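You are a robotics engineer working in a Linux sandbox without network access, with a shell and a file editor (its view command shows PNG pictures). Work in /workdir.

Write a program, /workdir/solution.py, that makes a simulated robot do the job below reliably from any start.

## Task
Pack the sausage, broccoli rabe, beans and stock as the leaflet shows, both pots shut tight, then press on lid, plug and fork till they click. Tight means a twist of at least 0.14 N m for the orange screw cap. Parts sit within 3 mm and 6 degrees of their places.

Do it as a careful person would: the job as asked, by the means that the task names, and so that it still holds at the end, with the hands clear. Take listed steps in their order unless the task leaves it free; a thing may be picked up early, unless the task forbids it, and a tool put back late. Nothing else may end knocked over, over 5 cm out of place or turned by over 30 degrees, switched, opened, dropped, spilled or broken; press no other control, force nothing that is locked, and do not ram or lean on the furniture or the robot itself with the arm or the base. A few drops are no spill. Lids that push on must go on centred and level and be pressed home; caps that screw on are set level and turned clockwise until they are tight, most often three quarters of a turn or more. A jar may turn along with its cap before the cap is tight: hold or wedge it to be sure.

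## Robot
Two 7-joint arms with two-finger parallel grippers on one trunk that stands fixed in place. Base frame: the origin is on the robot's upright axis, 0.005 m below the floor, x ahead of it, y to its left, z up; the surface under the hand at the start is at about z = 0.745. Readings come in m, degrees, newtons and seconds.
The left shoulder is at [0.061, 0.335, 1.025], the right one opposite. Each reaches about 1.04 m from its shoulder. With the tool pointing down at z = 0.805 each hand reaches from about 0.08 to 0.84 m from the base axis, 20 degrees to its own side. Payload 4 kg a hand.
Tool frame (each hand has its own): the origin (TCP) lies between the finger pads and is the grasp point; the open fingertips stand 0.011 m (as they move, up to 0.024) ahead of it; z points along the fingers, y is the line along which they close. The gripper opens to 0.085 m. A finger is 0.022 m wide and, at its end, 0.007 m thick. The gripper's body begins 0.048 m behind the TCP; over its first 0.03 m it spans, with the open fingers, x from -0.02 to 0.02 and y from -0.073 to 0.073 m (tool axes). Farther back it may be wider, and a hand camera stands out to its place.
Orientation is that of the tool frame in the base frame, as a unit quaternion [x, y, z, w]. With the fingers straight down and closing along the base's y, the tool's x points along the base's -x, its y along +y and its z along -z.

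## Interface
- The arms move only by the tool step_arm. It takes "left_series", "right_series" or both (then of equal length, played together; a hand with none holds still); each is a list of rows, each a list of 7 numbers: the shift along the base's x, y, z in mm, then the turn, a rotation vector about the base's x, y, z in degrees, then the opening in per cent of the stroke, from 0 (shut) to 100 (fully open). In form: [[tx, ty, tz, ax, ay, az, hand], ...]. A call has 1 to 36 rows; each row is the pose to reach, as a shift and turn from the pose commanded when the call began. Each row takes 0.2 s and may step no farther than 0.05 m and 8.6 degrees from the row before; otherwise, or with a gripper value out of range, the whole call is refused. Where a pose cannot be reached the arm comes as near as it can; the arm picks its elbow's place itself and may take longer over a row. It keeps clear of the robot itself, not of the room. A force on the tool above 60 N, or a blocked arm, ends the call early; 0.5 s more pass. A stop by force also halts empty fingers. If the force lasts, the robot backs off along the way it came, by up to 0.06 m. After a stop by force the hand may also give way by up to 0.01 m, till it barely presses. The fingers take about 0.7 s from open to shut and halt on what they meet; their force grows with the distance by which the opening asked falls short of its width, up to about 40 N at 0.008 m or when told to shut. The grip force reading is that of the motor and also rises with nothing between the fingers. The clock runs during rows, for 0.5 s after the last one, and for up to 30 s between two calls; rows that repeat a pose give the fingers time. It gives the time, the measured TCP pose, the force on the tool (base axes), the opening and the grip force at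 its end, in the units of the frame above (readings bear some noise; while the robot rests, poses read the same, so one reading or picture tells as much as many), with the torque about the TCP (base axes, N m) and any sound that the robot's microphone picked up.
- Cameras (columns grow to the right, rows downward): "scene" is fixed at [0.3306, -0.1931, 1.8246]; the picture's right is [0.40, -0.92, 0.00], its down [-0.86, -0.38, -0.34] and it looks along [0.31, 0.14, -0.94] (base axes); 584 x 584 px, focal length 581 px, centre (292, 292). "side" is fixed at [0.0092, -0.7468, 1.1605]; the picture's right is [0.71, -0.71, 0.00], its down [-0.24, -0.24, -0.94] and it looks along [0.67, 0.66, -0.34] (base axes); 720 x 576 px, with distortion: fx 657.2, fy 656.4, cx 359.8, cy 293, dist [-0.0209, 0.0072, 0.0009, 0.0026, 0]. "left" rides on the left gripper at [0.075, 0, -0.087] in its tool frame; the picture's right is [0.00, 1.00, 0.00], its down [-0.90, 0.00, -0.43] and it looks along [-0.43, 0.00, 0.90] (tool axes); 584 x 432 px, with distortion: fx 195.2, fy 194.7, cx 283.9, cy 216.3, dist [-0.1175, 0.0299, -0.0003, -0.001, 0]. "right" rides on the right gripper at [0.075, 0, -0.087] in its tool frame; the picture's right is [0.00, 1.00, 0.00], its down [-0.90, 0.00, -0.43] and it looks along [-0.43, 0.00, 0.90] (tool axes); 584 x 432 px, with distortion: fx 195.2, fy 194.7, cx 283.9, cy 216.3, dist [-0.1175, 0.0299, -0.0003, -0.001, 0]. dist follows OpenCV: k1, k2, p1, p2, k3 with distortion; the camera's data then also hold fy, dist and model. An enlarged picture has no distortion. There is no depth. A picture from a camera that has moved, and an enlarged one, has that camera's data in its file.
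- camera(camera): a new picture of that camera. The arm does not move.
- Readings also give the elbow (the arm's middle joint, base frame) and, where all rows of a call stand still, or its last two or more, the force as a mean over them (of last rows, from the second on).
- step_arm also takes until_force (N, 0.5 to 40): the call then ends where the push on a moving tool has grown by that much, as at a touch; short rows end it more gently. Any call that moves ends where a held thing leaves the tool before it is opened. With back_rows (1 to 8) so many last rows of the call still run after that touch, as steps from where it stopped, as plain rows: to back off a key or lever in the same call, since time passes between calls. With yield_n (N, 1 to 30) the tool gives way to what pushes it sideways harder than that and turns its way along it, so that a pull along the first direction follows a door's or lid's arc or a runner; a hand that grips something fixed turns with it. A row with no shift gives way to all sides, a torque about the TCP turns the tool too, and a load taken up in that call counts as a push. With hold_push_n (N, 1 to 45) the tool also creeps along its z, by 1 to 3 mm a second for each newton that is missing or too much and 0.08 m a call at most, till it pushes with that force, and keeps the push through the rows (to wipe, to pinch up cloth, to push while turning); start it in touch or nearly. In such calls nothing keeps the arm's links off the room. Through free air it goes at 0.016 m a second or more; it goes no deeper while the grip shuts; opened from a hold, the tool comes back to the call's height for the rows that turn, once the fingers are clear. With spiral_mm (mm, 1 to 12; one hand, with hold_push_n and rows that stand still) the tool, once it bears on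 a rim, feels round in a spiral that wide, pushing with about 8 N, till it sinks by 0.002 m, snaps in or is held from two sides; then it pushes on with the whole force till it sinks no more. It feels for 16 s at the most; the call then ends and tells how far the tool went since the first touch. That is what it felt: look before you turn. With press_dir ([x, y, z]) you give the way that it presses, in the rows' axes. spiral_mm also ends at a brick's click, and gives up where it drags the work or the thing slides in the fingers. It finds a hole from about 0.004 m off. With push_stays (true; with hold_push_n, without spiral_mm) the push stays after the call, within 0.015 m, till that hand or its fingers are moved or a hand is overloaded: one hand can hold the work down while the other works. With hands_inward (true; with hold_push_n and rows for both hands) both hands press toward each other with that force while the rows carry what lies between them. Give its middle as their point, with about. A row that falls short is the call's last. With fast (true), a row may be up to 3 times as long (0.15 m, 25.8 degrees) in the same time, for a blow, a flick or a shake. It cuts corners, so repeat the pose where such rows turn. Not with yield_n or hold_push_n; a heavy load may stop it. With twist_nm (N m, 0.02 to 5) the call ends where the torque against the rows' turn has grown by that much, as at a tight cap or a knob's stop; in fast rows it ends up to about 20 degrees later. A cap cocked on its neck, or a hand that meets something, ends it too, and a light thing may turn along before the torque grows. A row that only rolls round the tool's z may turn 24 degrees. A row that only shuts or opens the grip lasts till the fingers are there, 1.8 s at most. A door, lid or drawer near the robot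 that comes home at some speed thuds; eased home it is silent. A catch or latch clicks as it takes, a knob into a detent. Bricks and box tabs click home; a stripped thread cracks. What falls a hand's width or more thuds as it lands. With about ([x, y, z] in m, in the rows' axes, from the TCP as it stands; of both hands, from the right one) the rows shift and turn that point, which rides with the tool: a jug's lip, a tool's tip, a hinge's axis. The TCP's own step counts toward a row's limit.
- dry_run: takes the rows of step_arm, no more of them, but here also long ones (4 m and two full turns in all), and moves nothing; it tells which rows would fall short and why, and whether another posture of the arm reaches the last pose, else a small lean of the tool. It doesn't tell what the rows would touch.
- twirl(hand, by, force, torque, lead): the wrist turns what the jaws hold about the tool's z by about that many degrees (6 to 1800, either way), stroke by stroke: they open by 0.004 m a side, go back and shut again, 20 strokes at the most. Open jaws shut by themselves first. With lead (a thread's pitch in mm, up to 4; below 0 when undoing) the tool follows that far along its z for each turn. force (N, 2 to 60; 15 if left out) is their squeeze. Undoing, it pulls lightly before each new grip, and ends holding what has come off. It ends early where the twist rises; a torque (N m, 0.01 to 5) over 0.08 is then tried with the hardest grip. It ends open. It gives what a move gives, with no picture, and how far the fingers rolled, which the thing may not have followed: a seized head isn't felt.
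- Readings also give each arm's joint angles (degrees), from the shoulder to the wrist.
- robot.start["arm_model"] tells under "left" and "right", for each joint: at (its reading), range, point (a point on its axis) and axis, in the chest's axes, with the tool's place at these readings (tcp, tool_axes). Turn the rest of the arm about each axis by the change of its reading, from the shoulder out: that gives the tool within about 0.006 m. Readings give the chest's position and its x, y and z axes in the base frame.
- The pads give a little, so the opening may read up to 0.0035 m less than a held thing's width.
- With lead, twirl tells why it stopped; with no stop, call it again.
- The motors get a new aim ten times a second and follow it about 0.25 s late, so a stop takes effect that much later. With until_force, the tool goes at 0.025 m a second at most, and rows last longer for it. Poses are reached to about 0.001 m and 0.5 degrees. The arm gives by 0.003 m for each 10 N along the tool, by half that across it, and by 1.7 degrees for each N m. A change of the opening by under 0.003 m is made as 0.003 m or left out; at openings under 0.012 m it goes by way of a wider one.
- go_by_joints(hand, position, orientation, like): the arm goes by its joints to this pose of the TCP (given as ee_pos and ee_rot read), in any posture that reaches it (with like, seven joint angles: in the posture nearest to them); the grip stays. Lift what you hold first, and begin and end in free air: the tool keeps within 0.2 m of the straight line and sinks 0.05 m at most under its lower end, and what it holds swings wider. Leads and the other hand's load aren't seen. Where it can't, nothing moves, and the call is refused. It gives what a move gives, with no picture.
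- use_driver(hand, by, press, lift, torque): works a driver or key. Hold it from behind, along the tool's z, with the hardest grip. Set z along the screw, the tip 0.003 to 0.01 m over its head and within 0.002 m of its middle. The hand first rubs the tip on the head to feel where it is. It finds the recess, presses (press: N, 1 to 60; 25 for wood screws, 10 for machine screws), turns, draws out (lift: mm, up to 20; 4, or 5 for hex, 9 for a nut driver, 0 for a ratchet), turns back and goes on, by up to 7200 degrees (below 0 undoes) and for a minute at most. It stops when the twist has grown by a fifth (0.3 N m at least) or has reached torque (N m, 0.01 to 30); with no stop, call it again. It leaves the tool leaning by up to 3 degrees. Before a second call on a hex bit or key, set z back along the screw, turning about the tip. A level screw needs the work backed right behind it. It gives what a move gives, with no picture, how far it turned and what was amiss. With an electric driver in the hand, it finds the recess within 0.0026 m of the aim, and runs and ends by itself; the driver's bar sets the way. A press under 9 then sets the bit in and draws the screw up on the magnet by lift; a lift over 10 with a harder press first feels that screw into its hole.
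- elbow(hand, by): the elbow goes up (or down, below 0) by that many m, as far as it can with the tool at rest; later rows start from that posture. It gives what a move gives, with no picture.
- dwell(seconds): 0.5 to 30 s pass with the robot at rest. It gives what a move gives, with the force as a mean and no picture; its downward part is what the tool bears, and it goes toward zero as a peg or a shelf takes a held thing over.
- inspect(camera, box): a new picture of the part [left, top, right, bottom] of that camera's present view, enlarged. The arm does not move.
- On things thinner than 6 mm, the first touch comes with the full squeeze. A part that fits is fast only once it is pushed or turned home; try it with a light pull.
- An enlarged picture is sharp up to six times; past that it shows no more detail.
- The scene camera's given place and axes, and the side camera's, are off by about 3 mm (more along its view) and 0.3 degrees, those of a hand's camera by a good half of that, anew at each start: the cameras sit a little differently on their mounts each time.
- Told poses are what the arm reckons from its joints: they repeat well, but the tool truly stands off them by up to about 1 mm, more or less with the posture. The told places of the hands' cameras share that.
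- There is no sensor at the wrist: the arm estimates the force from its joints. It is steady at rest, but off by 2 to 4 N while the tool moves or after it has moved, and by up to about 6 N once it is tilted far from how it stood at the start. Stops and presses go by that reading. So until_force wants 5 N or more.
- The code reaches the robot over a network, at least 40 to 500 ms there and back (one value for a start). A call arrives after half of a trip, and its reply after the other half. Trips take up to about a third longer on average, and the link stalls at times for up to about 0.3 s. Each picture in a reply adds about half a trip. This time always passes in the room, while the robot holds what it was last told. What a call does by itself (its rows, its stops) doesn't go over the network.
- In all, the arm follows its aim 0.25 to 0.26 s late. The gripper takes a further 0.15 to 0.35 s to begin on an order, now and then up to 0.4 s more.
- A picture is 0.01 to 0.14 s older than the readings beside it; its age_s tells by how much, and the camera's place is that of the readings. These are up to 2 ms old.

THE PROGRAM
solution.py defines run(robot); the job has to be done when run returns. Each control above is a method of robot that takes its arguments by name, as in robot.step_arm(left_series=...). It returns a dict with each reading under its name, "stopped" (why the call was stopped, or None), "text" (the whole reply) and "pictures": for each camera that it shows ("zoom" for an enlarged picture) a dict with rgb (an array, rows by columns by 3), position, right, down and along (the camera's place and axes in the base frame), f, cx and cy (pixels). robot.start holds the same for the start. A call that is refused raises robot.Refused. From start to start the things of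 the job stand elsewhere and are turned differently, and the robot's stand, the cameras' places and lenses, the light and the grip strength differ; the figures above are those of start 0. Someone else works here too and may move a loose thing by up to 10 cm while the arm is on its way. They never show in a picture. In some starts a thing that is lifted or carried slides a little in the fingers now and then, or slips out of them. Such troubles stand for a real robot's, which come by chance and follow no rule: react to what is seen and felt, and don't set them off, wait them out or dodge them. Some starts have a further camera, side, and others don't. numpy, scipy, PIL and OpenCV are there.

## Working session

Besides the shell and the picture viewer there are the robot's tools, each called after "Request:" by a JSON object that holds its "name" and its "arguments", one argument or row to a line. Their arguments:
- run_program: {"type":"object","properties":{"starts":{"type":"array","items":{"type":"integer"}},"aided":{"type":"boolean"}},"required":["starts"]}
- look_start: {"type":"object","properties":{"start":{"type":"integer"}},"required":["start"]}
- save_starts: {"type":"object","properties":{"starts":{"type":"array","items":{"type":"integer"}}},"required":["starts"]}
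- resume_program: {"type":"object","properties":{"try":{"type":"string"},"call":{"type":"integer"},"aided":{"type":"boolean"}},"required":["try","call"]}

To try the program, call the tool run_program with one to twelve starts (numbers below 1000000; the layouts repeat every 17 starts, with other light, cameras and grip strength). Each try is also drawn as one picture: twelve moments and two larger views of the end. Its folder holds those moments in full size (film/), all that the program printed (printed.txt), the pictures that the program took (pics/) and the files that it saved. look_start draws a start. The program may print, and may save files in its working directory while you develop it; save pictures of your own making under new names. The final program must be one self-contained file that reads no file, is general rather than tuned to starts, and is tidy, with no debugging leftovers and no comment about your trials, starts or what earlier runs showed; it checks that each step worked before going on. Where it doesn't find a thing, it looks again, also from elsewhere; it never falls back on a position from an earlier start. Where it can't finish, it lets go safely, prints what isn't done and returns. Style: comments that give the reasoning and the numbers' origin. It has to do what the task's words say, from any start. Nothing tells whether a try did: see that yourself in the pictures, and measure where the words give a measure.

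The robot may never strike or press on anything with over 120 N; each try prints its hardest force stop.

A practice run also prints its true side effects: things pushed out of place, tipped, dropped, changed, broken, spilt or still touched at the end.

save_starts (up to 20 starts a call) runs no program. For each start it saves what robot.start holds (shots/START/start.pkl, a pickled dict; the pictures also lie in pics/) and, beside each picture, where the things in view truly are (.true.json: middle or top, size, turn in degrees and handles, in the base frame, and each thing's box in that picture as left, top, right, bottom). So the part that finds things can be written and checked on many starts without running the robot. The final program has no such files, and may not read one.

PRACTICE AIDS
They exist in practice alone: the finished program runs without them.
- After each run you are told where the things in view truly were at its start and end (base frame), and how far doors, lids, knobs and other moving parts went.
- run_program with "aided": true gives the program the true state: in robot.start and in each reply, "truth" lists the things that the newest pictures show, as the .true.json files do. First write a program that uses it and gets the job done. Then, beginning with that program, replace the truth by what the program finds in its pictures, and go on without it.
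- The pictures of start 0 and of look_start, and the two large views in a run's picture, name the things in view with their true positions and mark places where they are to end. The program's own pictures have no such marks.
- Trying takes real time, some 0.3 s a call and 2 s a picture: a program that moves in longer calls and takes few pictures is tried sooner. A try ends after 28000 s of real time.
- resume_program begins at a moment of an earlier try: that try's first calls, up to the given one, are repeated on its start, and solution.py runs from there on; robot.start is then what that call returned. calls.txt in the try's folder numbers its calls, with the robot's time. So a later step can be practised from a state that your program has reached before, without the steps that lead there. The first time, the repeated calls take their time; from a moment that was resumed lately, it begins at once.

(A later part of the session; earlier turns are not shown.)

Request:
{"name": "run_program", "arguments": {
  "starts": [351,352,353,354,355,356,357,358,359,360,361,362]
}}

```text
start 351: the program ran to its end; ended at 848 s after 458 calls; force stops 0; side effects: none; picture: runs/051_start351/film.png
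truly, at the start (base frame, m): supper box middle [0.677, 0.146, 0.777], turned -80.0 degrees; divider middle [0.479, 0.139, 0.777], turned -9.0 degrees; divider middle [0.518, 0.133, 0.777], turned -9.0 degrees; browned sausage middle [0.698, -0.083, 0.773], turned -96.0 degrees; broccoli rabe bundle middle [0.593, -0.247, 0.763], turned -152.0 degrees; browned sausage middle [0.556, -0.097, 0.761], turned -148.0 degrees; broccoli rabe bundle middle [0.677, -0.18, 0.775], turned -66.0 degrees; browned sausage middle [0.878, -0.149, 0.761], turned 74.0 degrees; broccoli rabe bundle middle [0.505, -0.256, 0.763], turned 100.0 degrees; white bean pot middle [0.512, -0.03, 0.767], turned 20.0 degrees; chicken stock pot middle [0.461, -0.121, 0.771], turned 124.0 degrees; green pot lid middle [0.547, -0.158, 0.756], turned -82.0 degrees; orange screw cap middle [0.554, -0.236, 0.756], turned -81.0 degrees; box lid middle [0.616, 0.438, 0.766], turned -70.0 degrees; vent plug middle [0.424, 0.078, 0.759], turned -34.0 degrees; travel fork middle [0.411, 0.437, 0.755], turned -84.0 degrees
truly, at the end (base frame, m): supper box middle [0.677, 0.146, 0.777], turned -80.0 degrees; divider middle [0.687, 0.094, 0.776], turned 100.0 degrees; divider middle [0.675, 0.161, 0.776], turned 100.0 degrees; browned sausage middle [0.611, 0.205, 0.765], turned -80.0 degrees; broccoli rabe bundle middle [0.733, 0.137, 0.767], turned -171.0 degrees; browned sausage middle [0.664, 0.214, 0.765], turned 101.0 degrees; broccoli rabe bundle middle [0.628, 0.118, 0.767], turned -10.0 degrees; browned sausage middle [0.719, 0.224, 0.765], turned 100.0 degrees; broccoli rabe bundle middle [0.681, 0.127, 0.767], turned 65.0 degrees; white bean pot middle [0.733, 0.065, 0.771], turned 1.0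 degrees; chicken stock pot middle [0.651, 0.05, 0.775], turned 45.0 degrees; green pot lid middle [0.733, 0.065, 0.786], turned -84.0 degrees; orange screw cap middle [0.651, 0.05, 0.794], turned 53.0 degrees; box lid middle [0.677, 0.146, 0.814], turned -80.0 degrees; vent plug middle [0.709, 0.223, 0.816], turned -8.0 degrees; travel fork middle [0.628, 0.127, 0.816], turned -79.0 degrees

start 352: the program ran to its end; ended at 980 s after 564 calls; force stops 0; side effects: none; picture: runs/051_start352/film.png
truly, at the start (base frame, m): supper box middle [0.614, 0.155, 0.77], turned -79.0 degrees; divider middle [0.419, 0.167, 0.77], turned 1.0 degrees; divider middle [0.459, 0.167, 0.77], turned 1.0 degrees; browned sausage middle [0.406, -0.189, 0.754], turned -85.0 degrees; broccoli rabe bundle middle [0.465, -0.255, 0.756], turned -178.0 degrees; browned sausage middle [0.732, -0.039, 0.754], turned -83.0 degrees; broccoli rabe bundle middle [0.652, -0.223, 0.768], turned 25.0 degrees; browned sausage middle [0.578, -0.016, 0.754], turned -167.0 degrees; broccoli rabe bundle middle [0.797, -0.185, 0.756], turned -125.0 degrees; white bean pot middle [0.465, -0.042, 0.76], turned 155.0 degrees; chicken stock pot middle [0.369, 0.03, 0.764], turned 81.0 degrees; green pot lid middle [0.447, -0.167, 0.749], turned -72.0 degrees; orange screw cap middle [0.385, -0.087, 0.749], turned 21.0 degrees; box lid middle [0.552, 0.442, 0.759], turned -2.0 degrees; vent plug middle [0.347, 0.214, 0.752], turned 151.0 degrees; travel fork middle [0.358, 0.445, 0.748], turned -80.0 degrees
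truly, at the end (base frame, m): supper box middle [0.616, 0.154, 0.77], turned -79.0 degrees; divider middle [0.626, 0.102, 0.769], turned 101.0 degrees; divider middle [0.613, 0.169, 0.769], turned 101.0 degrees; browned sausage middle [0.603, 0.222, 0.758], turned -79.0 degrees; broccoli rabe bundle middle [0.566, 0.126, 0.76], turned -136.0 degrees; browned sausage middle [0.657, 0.232, 0.758], turned -79.0 degrees; broccoli rabe bundle middle [0.62, 0.136, 0.76], turned 83.0 degrees; browned sausage middle [0.548, 0.211, 0.758], turned 101.0 degrees; broccoli rabe bundle middle [0.671, 0.146, 0.76], turned -179.0 degrees; white bean pot middle [0.672, 0.074, 0.764], turned 154.0 degrees; chicken stock pot middle [0.59, 0.059, 0.768], turned -2.0 degrees; green pot lid middle [0.672, 0.074, 0.78], turned -74.0 degrees; orange screw cap middle [0.59, 0.059, 0.787], turned -138.0 degrees; box lid middle [0.616, 0.154, 0.807], turned -79.0 degrees; vent plug middle [0.647, 0.231, 0.809], turned 176.0 degrees; travel fork middle [0.566, 0.135, 0.809], turned -79.0 degrees
Setback: the right arm was stopped: stopped in row 14 (right hand): the held thing left the tool; the commanded pose is now the measured one
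Setback: the orange cap has been moved
Setback: the left arm was stopped: stopped in row 6 (left hand): the held thing left the tool; the commanded pose is now the measured one

start 353: the program ran to its end; ended at 1053 s after 590 calls; force stops 0; side effects: none; picture: runs/051_start353/film.png
truly, at the start (base frame, m): supper box middle [0.725, 0.134, 0.758], turned -79.0 degrees; divider middle [0.538, 0.122, 0.758], turned 13.0 degrees; divider middle [0.577, 0.131, 0.758], turned 13.0 degrees; browned sausage middle [0.643, -0.294, 0.75], turned 29.0 degrees; broccoli rabe bundle middle [0.547, -0.314, 0.744], turned -139.0 degrees; browned sausage middle [0.807, -0.281, 0.749], turned 113.0 degrees; broccoli rabe bundle middle [0.81, -0.192, 0.756], turned 102.0 degrees; browned sausage middle [0.622, -0.093, 0.753], turned -142.0 degrees; broccoli rabe bundle middle [0.898, -0.124, 0.744], turned -57.0 degrees; white bean pot middle [0.502, -0.012, 0.748], turned 51.0 degrees; chicken stock pot middle [0.525, -0.101, 0.752], turned 72.0 degrees; green pot lid middle [0.553, -0.196, 0.738], turned -161.0 degrees; orange screw cap middle [0.584, -0.005, 0.738], turned 14.0 degrees; box lid middle [0.637, 0.356, 0.747], turned 11.0 degrees; vent plug middle [0.454, 0.418, 0.74], turned 30.0 degrees; travel fork middle [0.553, 0.499, 0.737], turned -157.0 degrees
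truly, at the end (base frame, m): supper box middle [0.726, 0.135, 0.758], turned -79.0 degrees; divider middle [0.736, 0.083, 0.757], turned 101.0 degrees; divider middle [0.724, 0.149, 0.757], turned 101.0 degrees; browned sausage middle [0.713, 0.202, 0.747], turned -79.0 degrees; broccoli rabe bundle middle [0.729, 0.115, 0.748], turned -145.0 degrees; browned sausage middle [0.765, 0.212, 0.747], turned 101.0 degrees; broccoli rabe bundle middle [0.782, 0.127, 0.748], turned 156.0 degrees; browned sausage middle [0.659, 0.193, 0.747], turned 101.0 degrees; broccoli rabe bundle middle [0.677, 0.106, 0.748], turned -74.0 degrees; white bean pot middle [0.782, 0.054, 0.752], turned 42.0 degrees; chicken stock pot middle [0.701, 0.039, 0.756], turned -5.0 degrees; green pot lid middle [0.782, 0.054, 0.768], turned -171.0 degrees; orange screw cap middle [0.701, 0.039, 0.775], turned -166.0 degrees; box lid middle [0.726, 0.135, 0.795], turned -79.0 degrees; vent plug middle [0.757, 0.212, 0.797], turned 11.0 degrees; travel fork middle [0.677, 0.115, 0.797], turned -79.0 degrees
Setback: the divider does not go into its place
Setback: the left arm was stopped: stopped in row 7 (left hand): the held thing left the tool; the commanded pose is now the measured one

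start 354: the program ran to its end; ended at 856 s after 521 calls; force stops 0; side effects: none; picture: runs/051_start354/film.png
truly, at the start (base frame, m): supper box middle [0.741, -0.134, 0.759], turned -115.0 degrees; divider middle [0.563, -0.035, 0.759], turned -13.0 degrees; divider middle [0.602, -0.044, 0.759], turned -13.0 degrees; browned sausage middle [0.784, -0.409, 0.752], turned -14.0 degrees; broccoli rabe bundle middle [0.517, -0.426, 0.745], turned -146.0 degrees; browned sausage middle [0.515, -0.332, 0.744], turned 124.0 degrees; broccoli rabe bundle middle [0.413, -0.46, 0.745], turned 112.0 degrees; browned sausage middle [0.669, -0.49, 0.756], turned 18.0 degrees; broccoli rabe bundle middle [0.792, -0.539, 0.745], turned -44.0 degrees; white bean pot middle [0.544, -0.208, 0.749], turned -17.0 degrees; chicken stock pot middle [0.489, -0.137, 0.753], turned 166.0 degrees; green pot lid middle [0.496, -0.379, 0.739], turned -103.0 degrees; orange screw cap middle [0.413, -0.414, 0.739], turned -57.0 degrees; box lid middle [0.783, 0.149, 0.748], turned -10.0 degrees; vent plug middle [0.516, -0.014, 0.741], turned -17.0 degrees; travel fork middle [0.626, 0.277, 0.738], turned -118.0 degrees
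truly, at the end (base frame, m): supper box middle [0.742, -0.134, 0.759], turned -116.0 degrees; divider middle [0.749, -0.121, 0.758], turned -116.0 degrees; divider middle [0.718, -0.182, 0.758], turned -116.0 degrees; browned sausage middle [0.821, -0.095, 0.748], turned 64.0 degrees; broccoli rabe bundle middle [0.685, -0.127, 0.749], turned -82.0 degrees; browned sausage middle [0.771, -0.071, 0.748], turned -116.0 degrees; broccoli rabe bundle middle [0.733, -0.152, 0.749], turned -171.0 degrees; browned sausage middle [0.723, -0.047, 0.748], turned 65.0 degrees; broccoli rabe bundle middle [0.782, -0.174, 0.749], turned -11.0 degrees; white bean pot middle [0.739, -0.232, 0.753], turned 6.0 degrees; chicken stock pot middle [0.665, -0.197, 0.757], turned 84.0 degrees; green pot lid middle [0.739, -0.232, 0.769], turned -67.0 degrees; orange screw cap middle [0.665, -0.197, 0.776], turned -156.0 degrees; box lid middle [0.742, -0.134, 0.796], turned -116.0 degrees; vent plug middle [0.813, -0.09, 0.798], turned -31.0 degrees; travel fork middle [0.69, -0.12, 0.798], turned -116.0 degrees
Setback: the right arm was stopped: stopped in row 5 (right hand): the held thing left the tool; the commanded pose is now the measured one

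start 355: the program ran to its end; ended at 849 s after 479 calls; force stops 0; side effects: none; picture: runs/051_start355/film.png
truly, at the start (base frame, m): supper box middle [0.65, 0.124, 0.759], turned 81.0 degrees; divider middle [0.435, 0.115, 0.759], turned 22.0 degrees; divider middle [0.472, 0.129, 0.759], turned 22.0 degrees; browned sausage middle [0.508, -0.137, 0.743], turned -89.0 degrees; broccoli rabe bundle middle [0.409, -0.225, 0.745], turned 80.0 degrees; browned sausage middle [0.614, -0.141, 0.755], turned 125.0 degrees; broccoli rabe bundle middle [0.772, -0.262, 0.745], turned 98.0 degrees; browned sausage middle [0.717, -0.094, 0.755], turned -175.0 degrees; broccoli rabe bundle middle [0.727, -0.158, 0.757], turned -149.0 degrees; white bean pot middle [0.463, -0.047, 0.749], turned -80.0 degrees; chicken stock pot middle [0.492, -0.265, 0.753], turned 44.0 degrees; green pot lid middle [0.458, -0.152, 0.738], turned -81.0 degrees; orange screw cap middle [0.39, -0.076, 0.738], turned 78.0 degrees; box lid middle [0.63, 0.429, 0.748], turned -176.0 degrees; vent plug middle [0.467, 0.327, 0.741], turned -173.0 degrees; travel fork middle [0.456, 0.463, 0.737], turned -88.0 degrees
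truly, at the end (base frame, m): supper box middle [0.65, 0.123, 0.759], turned 81.0 degrees; divider middle [0.648, 0.109, 0.758], turned 81.0 degrees; divider middle [0.659, 0.175, 0.758], turned 81.0 degrees; browned sausage middle [0.694, 0.045, 0.747], turned -99.0 degrees; broccoli rabe bundle middle [0.6, 0.149, 0.749], turned 86.0 degrees; browned sausage middle [0.639, 0.055, 0.747], turned -99.0 degrees; broccoli rabe bundle middle [0.707, 0.134, 0.749], turned 150.0 degrees; browned sausage middle [0.586, 0.063, 0.747], turned -99.0 degrees; broccoli rabe bundle middle [0.654, 0.142, 0.749], turned -114.0 degrees; white bean pot middle [0.624, 0.217, 0.753], turned -102.0 degrees; chicken stock pot middle [0.705, 0.204, 0.757], turned -52.0 degrees; green pot lid middle [0.624, 0.217, 0.768], turned -95.0 degrees; orange screw cap middle [0.705, 0.204, 0.776], turned -107.0 degrees; box lid middle [0.65, 0.123, 0.796], turned 81.0 degrees; vent plug middle [0.595, 0.061, 0.798], turned 163.0 degrees; travel fork middle [0.703, 0.125, 0.798], turned 81.0 degrees

start 356: the program ran to its end; ended at 921 s after 513 calls; force stops 0; side effects: none; picture: runs/051_start356/film.png
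truly, at the start (base frame, m): supper box middle [0.653, 0.156, 0.76], turned -61.0 degrees; divider middle [0.464, 0.127, 0.76], turned 11.0 degrees; divider middle [0.503, 0.135, 0.76], turned 11.0 degrees; browned sausage middle [0.729, -0.241, 0.745], turned -164.0 degrees; broccoli rabe bundle middle [0.569, -0.151, 0.746], turned 154.0 degrees; browned sausage middle [0.689, -0.049, 0.757], turned 119.0 degrees; broccoli rabe bundle middle [0.676, -0.188, 0.758], turned -96.0 degrees; browned sausage middle [0.774, -0.018, 0.757], turned 162.0 degrees; broccoli rabe bundle middle [0.858, -0.086, 0.746], turned -149.0 degrees; white bean pot middle [0.523, -0.027, 0.75], turned -15.0 degrees; chicken stock pot middle [0.424, 0.058, 0.754], turned 87.0 degrees; green pot lid middle [0.482, -0.167, 0.74], turned 3.0 degrees; orange screw cap middle [0.579, -0.251, 0.74], turned 108.0 degrees; box lid middle [0.569, 0.446, 0.749], turned 17.0 degrees; vent plug middle [0.402, 0.204, 0.742], turned -102.0 degrees; travel fork middle [0.347, 0.5, 0.739], turned -71.0 degrees
truly, at the end (base frame, m): supper box middle [0.655, 0.157, 0.76], turned -61.0 degrees; divider middle [0.682, 0.111, 0.759], turned 119.0 degrees; divider middle [0.648, 0.17, 0.759], turned 119.0 degrees; browned sausage middle [0.573, 0.192, 0.749], turned -61.0 degrees; broccoli rabe bundle middle [0.617, 0.115, 0.75], turned -175.0 degrees; browned sausage middle [0.622, 0.217, 0.749], turned 119.0 degrees; broccoli rabe bundle middle [0.664, 0.141, 0.75], turned -21.0 degrees; browned sausage middle [0.67, 0.244, 0.749], turned 119.0 degrees; broccoli rabe bundle middle [0.712, 0.167, 0.75], turned -91.0 degrees; white bean pot middle [0.733, 0.098, 0.754], turned -13.0 degrees;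 chicken stock pot middle [0.661, 0.059, 0.758], turned 6.0 degrees; green pot lid middle [0.733, 0.098, 0.77], turned 19.0 degrees; orange screw cap middle [0.661, 0.059, 0.777], turned -56.0 degrees; box lid middle [0.655, 0.157, 0.798], turned -61.0 degrees; vent plug middle [0.661, 0.24, 0.8], turned -91.0 degrees; travel fork middle [0.614, 0.123, 0.8], turned -61.0 degrees
Setback: the broccoli rabe has been moved

start 357: the program ran to its end; ended at 1262 s after 758 calls; force stops 0; side effects: sb plug on the floor; picture: runs/051_start357/film.png
truly, at the start (base frame, m): supper box middle [0.692, -0.08, 0.768], turned -100.0 degrees; divider middle [0.549, 0.041, 0.768], turned -12.0 degrees; divider middle [0.588, 0.033, 0.768], turned -12.0 degrees; browned sausage middle [0.505, -0.4, 0.752], turned 122.0 degrees; broccoli rabe bundle middle [0.789, -0.318, 0.757], turned -110.0 degrees; browned sausage middle [0.48, -0.261, 0.752], turned -158.0 degrees; broccoli rabe bundle middle [0.576, -0.307, 0.766], turned -67.0 degrees; browned sausage middle [0.76, -0.256, 0.764], turned 173.0 degrees; broccoli rabe bundle middle [0.764, -0.436, 0.759], turned 152.0 degrees; white bean pot middle [0.534, -0.101, 0.758], turned -109.0 degrees; chicken stock pot middle [0.49, -0.181, 0.762], turned -43.0 degrees; green pot lid middle [0.497, -0.307, 0.747], turned -100.0 degrees; orange screw cap middle [0.45, -0.377, 0.747], turned -98.0 degrees; box lid middle [0.778, 0.177, 0.757], turned -10.0 degrees; vent plug middle [0.489, 0.036, 0.749], turned -122.0 degrees; travel fork middle [0.555, 0.33, 0.746], turned -86.0 degrees
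truly, at the end (base frame, m): supper box middle [0.724, -0.055, 0.768], turned -101.0 degrees; divider middle [0.728, -0.04, 0.767], turned -100.0 degrees; divider middle [0.715, -0.107, 0.767], turned -101.0 degrees; browned sausage middle [0.684, 0.025, 0.756], turned -101.0 degrees; broccoli rabe bundle middle [0.72, -0.074, 0.758], turned -62.0 degrees; browned sausage middle [0.792, 0.004, 0.756], turned 79.0 degrees; broccoli rabe bundle middle [0.668, -0.063, 0.758], turned -34.0 degrees; browned sausage middle [0.737, 0.014, 0.756], turned 80.0 degrees; broccoli rabe bundle middle [0.775, -0.084, 0.758], turned -164.0 degrees; white bean pot middle [0.747, -0.149, 0.762], turned -38.0 degrees; chicken stock pot middle [0.666, -0.135, 0.766], turned -166.0 degrees; green pot lid middle [0.747, -0.149, 0.777], turned -52.0 degrees; orange screw cap middle [0.666, -0.135, 0.785], turned 172.0 degrees; box lid middle [0.724, -0.055, 0.805], turned -101.0 degrees; vent plug middle [0.291, 0.216, 0.008], turned -137.0 degrees; travel fork middle [0.555, 0.33, 0.746], turned -86.0 degrees
Setback: the broccoli rabe is not where it was seen
Setback: the right arm was stopped: stopped in row 9 (right hand): the held thing left the tool; the commanded pose is now the measured one
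Setback: the left arm was stopped: stopped in row 8 (left hand): the held thing left the tool; the commanded pose is now the measured one
Not done (the plug is nowhere to be seen): plug, fork

start 358: the program ran to its end; ended at 1633 s after 813 calls; force stops 0; side effects: none; picture: runs/051_start358/film.png
truly, at the start (base frame, m): supper box middle [0.746, 0.083, 0.765], turned -91.0 degrees; divider middle [0.537, 0.128, 0.765], turned -2.0 degrees; divider middle [0.577, 0.127, 0.765], turned -2.0 degrees; browned sausage middle [0.654, -0.27, 0.761], turned -96.0 degrees; broccoli rabe bundle middle [0.596, -0.172, 0.755], turned 77.0 degrees; browned sausage middle [0.564, -0.273, 0.749], turned -178.0 degrees; broccoli rabe bundle middle [0.72, -0.081, 0.756], turned -173.0 degrees; browned sausage middle [0.851, -0.291, 0.749], turned -107.0 degrees; broccoli rabe bundle middle [0.716, -0.158, 0.763], turned 133.0 degrees; white bean pot middle [0.502, -0.001, 0.755], turned -179.0 degrees; chicken stock pot middle [0.562, -0.085, 0.759], turned -176.0 degrees; green pot lid middle [0.557, -0.204, 0.744], turned 174.0 degrees; orange screw cap middle [0.5, -0.13, 0.744], turned -91.0 degrees; box lid middle [0.695, 0.334, 0.754], turned -2.0 degrees; vent plug middle [0.47, 0.277, 0.745], turned -117.0 degrees; travel fork middle [0.502, 0.394, 0.743], turned -87.0 degrees
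truly, at the end (base frame, m): supper box middle [0.745, 0.083, 0.765], turned -91.0 degrees; divider middle [0.742, 0.031, 0.764], turned 89.0 degrees; divider middle [0.745, 0.098, 0.764], turned 89.0 degrees; browned sausage middle [0.692, 0.154, 0.753], turned -91.0 degrees; broccoli rabe bundle middle [0.691, 0.065, 0.755], turned 46.0 degrees; browned sausage middle [0.745, 0.153, 0.753], turned 89.0 degrees; broccoli rabe bundle middle [0.799, 0.063, 0.755], turned 123.0 degrees; browned sausage middle [0.803, 0.152, 0.754], turned -91.0 degrees; broccoli rabe bundle middle [0.744, 0.065, 0.755], turned 174.0 degrees; white bean pot middle [0.783, -0.007, 0.759], turned 159.0 degrees; chicken stock pot middle [0.7, -0.005, 0.763], turned 74.0 degrees; green pot lid middle [0.783, -0.007, 0.774], turned -145.0 degrees; orange screw cap middle [0.7, -0.005, 0.782], turned 69.0 degrees; box lid middle [0.745, 0.083, 0.802], turned -91.0 degrees; vent plug middle [0.792, 0.152, 0.803], turned 160.0 degrees; travel fork middle [0.692, 0.075, 0.803], turned -92.0 degrees
Setback: the left arm was stopped: stopped in row 8 (left hand): the held thing left the tool; the commanded pose is now the measured one
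Setback: the left arm was stopped: stopped in row 9 (left hand): the held thing left the tool; the commanded pose is now the measured one
Setback: the plug does not go into its place

start 359: the program ran to its end; ended at 823 s after 470 calls; force stops 0; side effects: none; picture: runs/051_start359/film.png
truly, at the start (base frame, m): supper box middle [0.558, 0.132, 0.767], turned -83.0 degrees; divider middle [0.369, 0.15, 0.767], turned 17.0 degrees; divider middle [0.407, 0.161, 0.767], turned 17.0 degrees; browned sausage middle [0.57, -0.097, 0.764], turned -71.0 degrees; broccoli rabe bundle middle [0.626, -0.215, 0.765], turned 145.0 degrees; browned sausage middle [0.651, -0.059, 0.764], turned 103.0 degrees; broccoli rabe bundle middle [0.407, -0.286, 0.753], turned 139.0 degrees; browned sausage middle [0.755, -0.106, 0.76], turned 31.0 degrees; broccoli rabe bundle middle [0.471, -0.078, 0.753], turned 6.0 degrees; white bean pot middle [0.343, -0.072, 0.757], turned 155.0 degrees; chicken stock pot middle [0.418, 0.008, 0.761], turned -87.0 degrees; green pot lid middle [0.406, -0.159, 0.747], turned -113.0 degrees; orange screw cap middle [0.433, -0.241, 0.747], turned -65.0 degrees; box lid middle [0.498, 0.385, 0.756], turned 14.0 degrees; vent plug middle [0.321, 0.323, 0.749], turned -130.0 degrees; travel fork middle [0.284, 0.416, 0.746], turned 116.0 degrees
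truly, at the end (base frame, m): supper box middle [0.56, 0.131, 0.767], turned -83.0 degrees; divider middle [0.566, 0.078, 0.766], turned 97.0 degrees; divider middle [0.559, 0.146, 0.766], turned 97.0 degrees; browned sausage middle [0.55, 0.2, 0.756], turned -83.0 degrees; broccoli rabe bundle middle [0.51, 0.107, 0.757], turned -177.0 degrees; browned sausage middle [0.497, 0.193, 0.756], turned 97.0 degrees; broccoli rabe bundle middle [0.617, 0.119, 0.757], turned 159.0 degrees; browned sausage middle [0.606, 0.208, 0.756], turned 97.0 degrees; broccoli rabe bundle middle [0.563, 0.111, 0.757], turned 15.0 degrees; white bean pot middle [0.611, 0.048, 0.761], turned 157.0 degrees; chicken stock pot middle [0.529, 0.037, 0.765], turned -175.0 degrees; green pot lid middle [0.611, 0.048, 0.777], turned -102.0 degrees; orange screw cap middle [0.529, 0.037, 0.784], turned -166.0 degrees; box lid middle [0.56, 0.131, 0.805], turned -83.0 degrees; vent plug middle [0.596, 0.206, 0.806], turned -121.0 degrees; travel fork middle [0.509, 0.114, 0.806], turned -83.0 degrees

start 360: the program ran to its end; ended at 823 s after 506 calls; force stops 0; side effects: none; picture: runs/051_start360/film.png
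truly, at the start (base frame, m): supper box middle [0.607, 0.003, 0.768], turned -94.0 degrees; divider middle [0.419, 0.044, 0.768], turned -9.0 degrees; divider middle [0.459, 0.038, 0.768], turned -9.0 degrees; browned sausage middle [0.405, -0.342, 0.753], turned 127.0 degrees; broccoli rabe bundle middle [0.407, -0.199, 0.758], turned 54.0 degrees; browned sausage middle [0.545, -0.193, 0.765], turned 150.0 degrees; broccoli rabe bundle middle [0.708, -0.289, 0.754], turned -146.0 degrees; browned sausage middle [0.627, -0.255, 0.765], turned -90.0 degrees; broccoli rabe bundle middle [0.486, -0.291, 0.766], turned -90.0 degrees; white bean pot middle [0.35, -0.102, 0.758], turned 7.0 degrees; chicken stock pot middle [0.458, -0.1, 0.762], turned 158.0 degrees; green pot lid middle [0.361, -0.183, 0.748], turned -110.0 degrees; orange screw cap middle [0.391, -0.381, 0.748], turned -115.0 degrees; box lid middle [0.556, 0.281, 0.757], turned 89.0 degrees; vent plug middle [0.38, 0.38, 0.75], turned 131.0 degrees; travel fork middle [0.387, 0.281, 0.747], turned 80.0 degrees
truly, at the end (base frame, m): supper box middle [0.608, 0.003, 0.768], turned -94.0 degrees; divider middle [0.609, 0.017, 0.767], turned 86.0 degrees; divider middle [0.604, -0.05, 0.767], turned -94.0 degrees; browned sausage middle [0.667, 0.069, 0.757], turned -94.0 degrees; broccoli rabe bundle middle [0.607, -0.015, 0.758], turned 86.0 degrees; browned sausage middle [0.613, 0.073, 0.757], turned -94.0 degrees; broccoli rabe bundle middle [0.661, -0.02, 0.758], turned -107.0 degrees; browned sausage middle [0.559, 0.078, 0.757], turned -94.0 degrees; broccoli rabe bundle middle [0.553, -0.012, 0.758], turned -49.0 degrees; white bean pot middle [0.641, -0.089, 0.762], turned 20.0 degrees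; chicken stock pot middle [0.558, -0.084, 0.766], turned 88.0 degrees; green pot lid middle [0.641, -0.089, 0.778], turned -76.0 degrees; orange screw cap middle [0.558, -0.084, 0.785], turned 175.0 degrees; box lid middle [0.608, 0.003, 0.805], turned -94.0 degrees; vent plug middle [0.657, 0.069, 0.807], turned 101.0 degrees; travel fork middle [0.555, -0.004, 0.807], turned -94.0 degrees
Setback: the bean pot does not show in its place

start 361: the program ran to its end; ended at 914 s after 547 calls; force stops 0; side effects: none; picture: runs/051_start361/film.png
truly, at the start (base frame, m): supper box middle [0.741, 0.306, 0.769], turned 104.0 degrees; divider middle [0.503, 0.309, 0.769], turned 9.0 degrees; divider middle [0.543, 0.315, 0.769], turned 9.0 degrees; browned sausage middle [0.667, 0.076, 0.766], turned 162.0 degrees; broccoli rabe bundle middle [0.943, -0.013, 0.755], turned 117.0 degrees; browned sausage middle [0.54, 0.003, 0.754], turned 79.0 degrees; broccoli rabe bundle middle [0.877, -0.041, 0.767], turned 26.0 degrees; browned sausage middle [0.775, 0.163, 0.754], turned -161.0 degrees; broccoli rabe bundle middle [0.629, -0.017, 0.755], turned -84.0 degrees; white bean pot middle [0.62, 0.174, 0.759], turned 39.0 degrees; chicken stock pot middle [0.574, -0.132, 0.763], turned -92.0 degrees; green pot lid middle [0.65, -0.106, 0.749], turned 108.0 degrees; orange screw cap middle [0.539, 0.176, 0.749], turned 45.0 degrees; box lid middle [0.621, 0.592, 0.758], turned 105.0 degrees; vent plug middle [0.396, 0.573, 0.751], turned 136.0 degrees; travel fork middle [0.443, 0.505, 0.748], turned 15.0 degrees
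truly, at the end (base frame, m): supper box middle [0.711, 0.335, 0.769], turned 104.0 degrees; divider middle [0.715, 0.321, 0.768], turned 104.0 degrees; divider middle [0.699, 0.387, 0.768], turned 104.0 degrees; browned sausage middle [0.676, 0.254, 0.758], turned 104.0 degrees; broccoli rabe bundle middle [0.758, 0.366, 0.759], turned 88.0 degrees; browned sausage middle [0.729, 0.267, 0.758], turned 104.0 degrees; broccoli rabe bundle middle [0.707, 0.353, 0.759], turned 39.0 degrees; browned sausage middle [0.781, 0.28, 0.758], turned 104.0 degrees; broccoli rabe bundle middle [0.653, 0.34, 0.759], turned -101.0 degrees; white bean pot middle [0.651, 0.412, 0.763], turned 10.0 degrees; chicken stock pot middle [0.731, 0.431, 0.767], turned -172.0 degrees; green pot lid middle [0.651, 0.412, 0.779], turned 91.0 degrees; orange screw cap middle [0.731, 0.431, 0.786], turned -147.0 degrees; box lid middle [0.711, 0.335, 0.806], turned 104.0 degrees; vent plug middle [0.684, 0.256, 0.808], turned 88.0 degrees; travel fork middle [0.759, 0.357, 0.808], turned 103.0 degrees

start 362: the program ran to its end; ended at 937 s after 527 calls; force stops 0; side effects: none; picture: runs/051_start362/film.png
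truly, at the start (base frame, m): supper box middle [0.711, 0.108, 0.761], turned -82.0 degrees; divider middle [0.536, 0.086, 0.761], turned -6.0 degrees; divider middle [0.576, 0.081, 0.761], turned -6.0 degrees; browned sausage middle [0.744, -0.259, 0.757], turned 141.0 degrees; broccoli rabe bundle middle [0.493, -0.12, 0.747], turned 143.0 degrees; browned sausage middle [0.913, -0.228, 0.752], turned 154.0 degrees; broccoli rabe bundle middle [0.566, -0.333, 0.747], turned -104.0 degrees; browned sausage middle [0.759, -0.121, 0.757], turned 111.0 degrees; broccoli rabe bundle middle [0.612, -0.173, 0.747], turned 100.0 degrees; white bean pot middle [0.455, 0.134, 0.751], turned -96.0 degrees; chicken stock pot middle [0.545, -0.256, 0.755], turned -2.0 degrees; green pot lid middle [0.608, -0.102, 0.74], turned -180.0 degrees; orange screw cap middle [0.645, -0.245, 0.74], turned 106.0 degrees; box lid middle [0.639, 0.397, 0.75], turned 180.0 degrees; vent plug middle [0.409, 0.387, 0.743], turned 59.0 degrees; travel fork middle [0.466, 0.352, 0.739], turned -87.0 degrees
truly, at the end (base frame, m): supper box middle [0.711, 0.11, 0.761], turned -82.0 degrees; divider middle [0.717, 0.057, 0.76], turned 98.0 degrees; divider middle [0.709, 0.124, 0.76], turned 98.0 degrees; browned sausage middle [0.648, 0.172, 0.749], turned -83.0 degrees; broccoli rabe bundle middle [0.66, 0.084, 0.751], turned 149.0 degrees; browned sausage middle [0.755, 0.186, 0.749], turned 97.0 degrees; broccoli rabe bundle middle [0.766, 0.098, 0.751], turned -37.0 degrees; browned sausage middle [0.7, 0.179, 0.749], turned 97.0 degrees; broccoli rabe bundle middle [0.714, 0.092, 0.751], turned 150.0 degrees; white bean pot middle [0.763, 0.027, 0.755], turned -120.0 degrees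; chicken stock pot middle [0.681, 0.015, 0.759], turned -53.0 degrees; green pot lid middle [0.763, 0.027, 0.77], turned 172.0 degrees; orange screw cap middle [0.681, 0.015, 0.778], turned -123.0 degrees; box lid middle [0.711, 0.11, 0.798], turned -82.0 degrees; vent plug middle [0.746, 0.185, 0.8], turned 44.0 degrees; travel fork middle [0.661, 0.093, 0.8], turned -82.0 degrees
Setback: the sausage has been moved
```

```bash
cd /workdir && ls runs/051_start357 && ls runs/051_start357/pics | wc -l && tail -5 runs/051_start357/printed.txt && head -3 runs/051_start357/calls.txt && grep -n "left the tool" runs/051_start35[78]/calls.txt | head; grep -n "def judge" -A45 dev/hooks.py | head -80
```

```text
calls.txt
film
film.png
pics
printed.txt
solution.py
598
Setback: the broccoli rabe is not where it was seen
Setback: the right arm was stopped: stopped in row 9 (right hand): the held thing left the tool; the commanded pose is now the measured one
Setback: the left arm was stopped: stopped in row 8 (left hand): the held thing left the tool; the commanded pose is now the measured one
Not done (the plug is nowhere to be seen): plug, fork
1 5.4 s step_arm
2 9.6 s step_arm
3 12.4 s go_by_joints
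```

View /workdir/runs/051_start357/film.png

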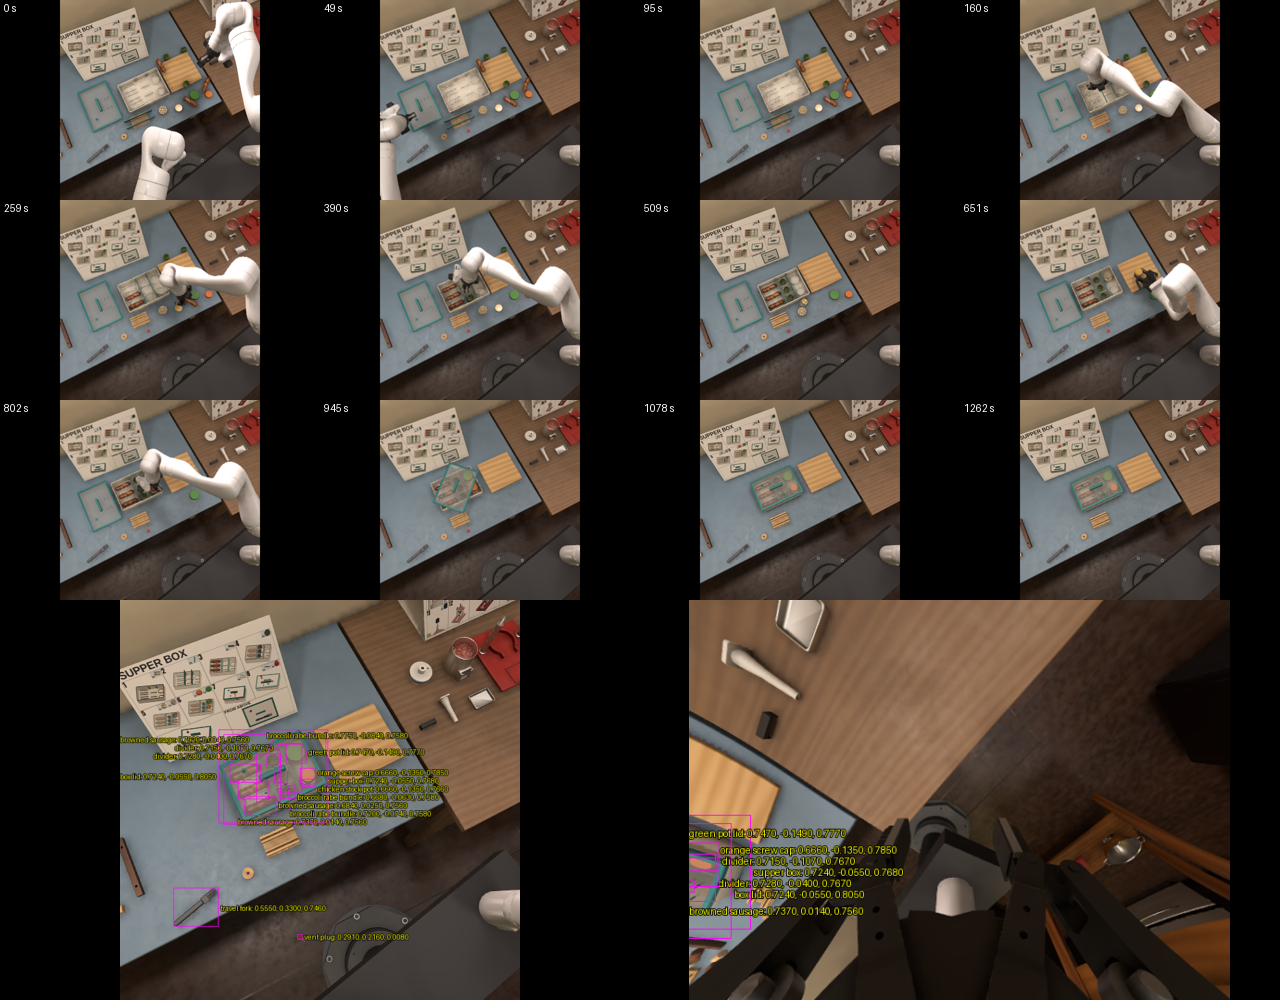

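```bash
cd /workdir && ls runs/051_start357/film && awk '$2>915 && $2<1130' runs/051_start357/calls.txt | awk '{printf "%s:%s:%s ", $1,$2,$4}' ; echo; ls runs/051_start357/pics | grep png | tail -130 | tr '\n' ' '
```

```text
00_0s.png
01_49s.png
02_95s.png
03_160s.png
04_259s.png
05_390s.png
06_509s.png
07_651s.png
08_802s.png
09_945s.png
10_1078s.png
11_1262s.png
576:916.0:step_arm 577:917.9:step_arm 578:918.7:step_arm 579:922.9:step_arm 580:925.0:elbow 581:929.0:step_arm 582:930.8:step_arm 583:932.7:step_arm 584:934.5:step_arm 585:939.9:step_arm 586:943.0:step_arm 587:945.3:go_by_joints 588:950.8:step_arm 589:953.0:step_arm 590:954.5:elbow 591:954.6:inspect 592:955.8:step_arm 593:959.0:step_arm 594:959.1:inspect 595:960.9:step_arm 596:962.5:step_arm 597:963.4:step_arm 598:967.2:step_arm 599:968.4:elbow 600:968.5:inspect 601:968.8:inspect 602:970.0:step_arm 603:974.2:step_arm 604:976.5:step_arm 605:978.1:step_arm 606:979.0:step_arm 607:980.4:step_arm 608:982.2:step_arm 609:982.3:inspect 610:984.7:step_arm 611:985.6:step_arm 612:986.8:step_arm 613:989.5:step_arm 614:992.2:step_arm 615:993.2:step_arm 616:995.6:step_arm 617:998.2:step_arm 618:999.2:step_arm 619:1001.8:step_arm 620:1003.6:step_arm 621:1005.7:step_arm 622:1007.3:step_arm 623:1013.5:step_arm 624:1015.7:step_arm 625:1017.2:go_by_joints 626:1022.6:step_arm 627:1024.5:step_arm 628:1024.6:inspect 629:1026.0:step_arm 630:1027.0:step_arm 631:1030.3:step_arm 632:1030.4:inspect 633:1032.2:step_arm 634:1034.0:step_arm 635:1034.8:step_arm 636:1036.9:step_arm 637:1038.0:step_arm 638:1038.1:inspect 639:1040.4:step_arm 640:1042.5:step_arm 641:1042.6:inspect 642:1048.3:step_arm 643:1050.0:step_arm 644:1050.9:go_by_joints 645:1051.0:camera 646:1051.6:inspect 647:1053.4:inspect 648:1053.7:inspect 649:1054.0:inspect 650:1054.2:inspect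 651:1054.4:inspect 652:1054.8:inspect 653:1055.0:inspect 654:1056.8:inspect 655:1057.1:inspect 656:1057.4:inspect 657:1057.6:inspect 658:1057.9:inspect 659:1058.1:inspect 660:1058.4:inspect 661:1064.0:step_arm 662:1066.2:step_arm 663:1067.5:elbow 664:1067.7:inspect 665:1073.8:step_arm 666:1076.8:step_arm 667:1078.1:go_by_joints 668:1078.2:camera 669:1078.8:inspect 670:1080.6:inspect 671:1080.8:inspect 672:1081.1:inspect 673:1081.3:inspect 674:1081.6:inspect 675:1081.9:inspect 676:1082.2:inspect 677:1083.8:inspect 678:1084.0:inspect 679:1084.3:inspect 680:1084.6:inspect 681:1084.8:inspect 682:1085.1:inspect 683:1085.4:inspect 684:1091.1:step_arm 685:1093.2:step_arm 686:1094.8:elbow 687:1094.9:inspect 688:1099.2:step_arm 689:1099.3:inspect 690:1105.5:step_arm 691:1108.0:step_arm 692:1109.6:go_by_joints 693:1114.9:step_arm 694:1115.8:elbow 695:1116.0:inspect 696:1120.0:step_arm 697:1121.3:elbow 698:1121.5:inspect 699:1127.9:step_arm 700:1129.6:go_by_joints 
394_zoom.png 395_zoom.png 396_zoom.png 397_zoom.png 398_zoom.png 399_zoom.png 400_zoom.png 401_zoom.png 402_zoom.png 403_zoom.png 404_zoom.png 405_zoom.png 406_zoom.png 407_zoom.png 408_zoom.png 412_zoom.png 414_zoom.png 418_zoom.png 422_zoom.png 428_zoom.png 429_zoom.png 435_zoom.png 436_zoom.png 439_zoom.png 448_zoom.png 452_scene.png 453_zoom.png 457_zoom.png 461_zoom.png 473_zoom.png 475_zoom.png 478_zoom.png 482_zoom.png 488_zoom.png 489_zoom.png 495_zoom.png 496_zoom.png 499_zoom.png 500_zoom.png 502_zoom.png 503_zoom.png 505_zoom.png 506_zoom.png 508_zoom.png 509_zoom.png 511_zoom.png 512_zoom.png 514_zoom.png 515_zoom.png 519_zoom.png 523_zoom.png 529_zoom.png 530_zoom.png 534_zoom.png 541_zoom.png 542_zoom.png 582_zoom.png 586_zoom.png 591_zoom.png 592_zoom.png 600_zoom.png 601_zoom.png 615_scene.png 616_zoom.png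 617_zoom.png 618_zoom.png 622_zoom.png 626_zoom.png 643_zoom.png 646_zoom.png 652_zoom.png 653_zoom.png 661_zoom.png 681_zoom.png 685_zoom.png 691_zoom.png 694_zoom.png 699_scene.png 700_zoom.png 701_zoom.png 702_zoom.png 703_zoom.png 704_zoom.png 705_zoom.png 706_zoom.png 707_zoom.png 708_zoom.png 709_zoom.png 710_zoom.png 711_zoom.png 712_zoom.png 713_zoom.png 714_zoom.png 718_zoom.png 722_scene.png 723_zoom.png 724_zoom.png 725_zoom.png 726_zoom.png 727_zoom.png 728_zoom.png 729_zoom.png 730_zoom.png 731_zoom.png 732_zoom.png 733_zoom.png 734_zoom.png 735_zoom.png 736_zoom.png 737_zoom.png 741_zoom.png 743_zoom.png 749_zoom.png 752_zoom.png 758_zoom.png 761_zoom.png 766_zoom.png 769_zoom.png 773_zoom.png 775_zoom.png 780_zoom.png 782_zoom.png 786_zoom.png 789_zoom.png 795_zoom.png 798_zoom.png 803_zoom.png 806_zoom.png 810_zoom.png 812_zoom.png 
```

```bash
cd /workdir/dev && cat show.py | head -20; python show.py 051_start357 681 685 691 694 699 615; grep -n "    def \|^class \|^def " ../src/70_job.py ../src/60_bench.py
```

```text
from rf import *
ims=[]
for a in sys.argv[1:]:
    if 'start' in a: R=Run(a);continue
    n=int(a.strip('r'));n=max(k for k in R.E if k<=n);v=R.view(n);r=v.r
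    im=draw(S,v,S.DIVIDED_BOX if r['kind']=='box' and r['screens'] else K[r['kind']],r['pose']) if r and 'r' not in a and r['kind'] in K else v.picture['rgb'].copy()
    if r: im[cv2.morphologyEx(v.covered,cv2.MORPH_GRADIENT,np.ones((3,3),np.uint8))>0]=(255,0,255)
    cv2.putText(im,str(n),(5,20),0,.7,(255,255,0),2);ims.append(im)
mont(ims,2 if len(ims) in(2,4) else min(3,len(ims)),400 if len(ims)<3 else 300)
../src/70_job.py:3:class Job:
../src/70_job.py:4:    def __init__(self, robot):
../src/70_job.py:18:    def travel(self, arm, goal):
../src/70_job.py:36:    def park(self, arms):
../src/70_job.py:42:    def go(self, arm, goal):
../src/70_job.py:50:    def stand_over(self, arm, point, height, back=0.0, aside=0.0):
../src/70_job.py:59:    def look_down(self, arm, point, height):
../src/70_job.py:65:    def look_at(self, arm, kind, pose, margin=8):
../src/70_job.py:73:    def calibrate(self, arm):
../src/70_job.py:103:    def overlook(self):
../src/70_job.py:111:    def enlarge(self, kind, pose):
../src/70_job.py:114:    def survey(self):
../src/70_job.py:135:    def spot(self, view, kind, count, least=0):
../src/70_job.py:137:        def closer(kind, pose):
../src/70_job.py:161:    def find_box(self, view, closer=None):
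../src/70_job.py:173:    def peek(self, kind, x, y, radius=250):
../src/70_job.py:189:    def sweep(self, kind):
../src/70_job.py:195:    def search(self, kind):
../src/70_job.py:203:    def measure_box(self, arm):
../src/70_job.py:222:    def examine(self, thing):
../src/70_job.py:239:    def measure(self, arm, thing):
../src/70_job.py:267:    def measure_load(self):
../src/70_job.py:284:    def check(self, arm, thing, place):
../src/70_job.py:304:    def review(self):
../src/70_job.py:319:    def pick(self, thing, plan, replan):
../src/70_job.py:361:    def let_go(self):
../src/70_job.py:367:    def hover(self, leave):
../src/70_job.py:373:    def set_down(self, leave):
../src/70_job.py:379:    def hand_over(self, plan):
../src/70_job.py:400:    def line_up(self, stance, place):
../src/70_job.py:420:    def seat(self, stance, place):
../src/70_job.py:453:    def fingertips_on(self, thing, gap=0, sweep=0, sink=3):
../src/70_job.py:475:    def touch(self, arm, pose):
../src/70_job.py:481:    def press_home(self, arm, pose, thing):
../src/70_job.py:503:    def tighten(self, arm, poses):
../src/70_job.py:509:        def stroke(force, poses, **guard):
../src/70_job.py:538:    def fill(self, thing, plan, place):
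../src/70_job.py:557:    def put_aside(self, thing, plan):
../src/70_job.py:566:    def drag(self, thing, way=None):
../src/70_job.py:585:    def fasten(self, thing, place):
../src/70_job.py:604:    def slide_box(self, goal):
../src/70_job.py:632:    def recover(self):
../src/70_job.py:654:    def persist(self, action, tries):
../src/70_job.py:674:    def prepare(self):
../src/70_job.py:689:    def advance(self, last):
../src/70_job.py:742:    def put_box_back(self):
../src/70_job.py:753:    def run(self):
../src/70_job.py:769:def run(robot):
../src/60_bench.py:4:class Grip:
../src/60_bench.py:11:class Plan:
../src/60_bench.py:24:def grips(kind, placing):
../src/60_bench.py:42:def symmetries(kind, leaving):
../src/60_bench.py:56:def nearest(arms, pose):
../src/60_bench.py:60:class Bench:
../src/60_bench.py:63:    def __init__(self):
../src/60_bench.py:73:    def all(self, kind):
../src/60_bench.py:77:    def box(self):
../src/60_bench.py:81:    def top(self):
../src/60_bench.py:86:    def wanted(self, kind):
../src/60_bench.py:89:    def box_sign(self):
../src/60_bench.py:95:    def in_box(self, thing):
../src/60_bench.py:99:    def move_box(self, pose):
../src/60_bench.py:105:    def add(self, thing, eye):
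../src/60_bench.py:115:    def lose(self, thing, how):
../src/60_bench.py:122:    def proof(self, kind):
../src/60_bench.py:126:    def haunted(self, thing):
../src/60_bench.py:134:    def misfit(self, thing, place):
../src/60_bench.py:148:    def others(self, but):
../src/60_bench.py:152:    def mask(self, view):
../src/60_bench.py:160:    def clearance(self, points, others):
../src/60_bench.py:173:    def ground(self, points, but):
../src/60_bench.py:183:    def ground_round(self, thing):
../src/60_bench.py:186:    def bears(self, thing, kind, pose):
../src/60_bench.py:193:    def screens(self, kind):
../src/60_bench.py:203:    def settle(self, views, thing, support):
../src/60_bench.py:222:    def recognise(self, views, thing):
../src/60_bench.py:248:    def room(self, tool, gap, others):
../src/60_bench.py:253:    def stance(self, arm, kind, grip, pose, others, leaving, spare):
../src/60_bench.py:290:    def plan(self, arms, thing, goal, placing, spare=6.0):
../src/60_bench.py:302:    def bare(self, kind, pose):
../src/60_bench.py:310:    def spots(self, thing, kind):
../src/60_bench.py:332:    def refuge(self, arm, thing, grip):
../src/60_bench.py:341:    def relay(self, arms, thing, goal):
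../src/60_bench.py:347:        def awkward(spot):
../src/60_bench.py:353:        def by_way_of(kind, onward):
../src/60_bench.py:379:    def plan_hand_over(self, arms, thing, goal):
../src/60_bench.py:383:        def ways(arm, kind, pose, leaving):
../src/60_bench.py:389:        def room_between(*tools):
../src/60_bench.py:419:    def way_home(self, thing):
../src/60_bench.py:429:    def way_out(self, arms, thing, arm, tool):
../src/60_bench.py:433:        def after(way):
../src/60_bench.py:464:    def choose(self, arms, places):
../src/60_bench.py:488:    def plan_slide(self, arms, goal):
../src/60_bench.py:501:    def without(self, thing):
../src/60_bench.py:506:    def effort(self, arms, box):
../src/60_bench.py:509:        def cost_of(part, others, leaving):
../src/60_bench.py:526:    def handier(self, arms):Traceback (most recent call last):
  File "/workdir/dev/show.py", line 4, in <module>
    if 'start' in a: R=Run(a);continue
                       ~~~^^^
  File "/workdir/dev/rf.py", line 15, in __init__
    s.L=load(d);s.E=dict((e['n'],(fn,e)) for fn,e in zip(files,[e for e in s.L if e['pics']]));s.F=pk(d+'/fits.pkl')
        ~~~~^^^
  File "/workdir/dev/data.py", line 3, in load
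    f=open(d+'/spy.pkl','rb');L=[]
FileNotFoundError: [Errno 2] No such file or directory: '/workdir/runs/051_start357/spy.pkl'
```

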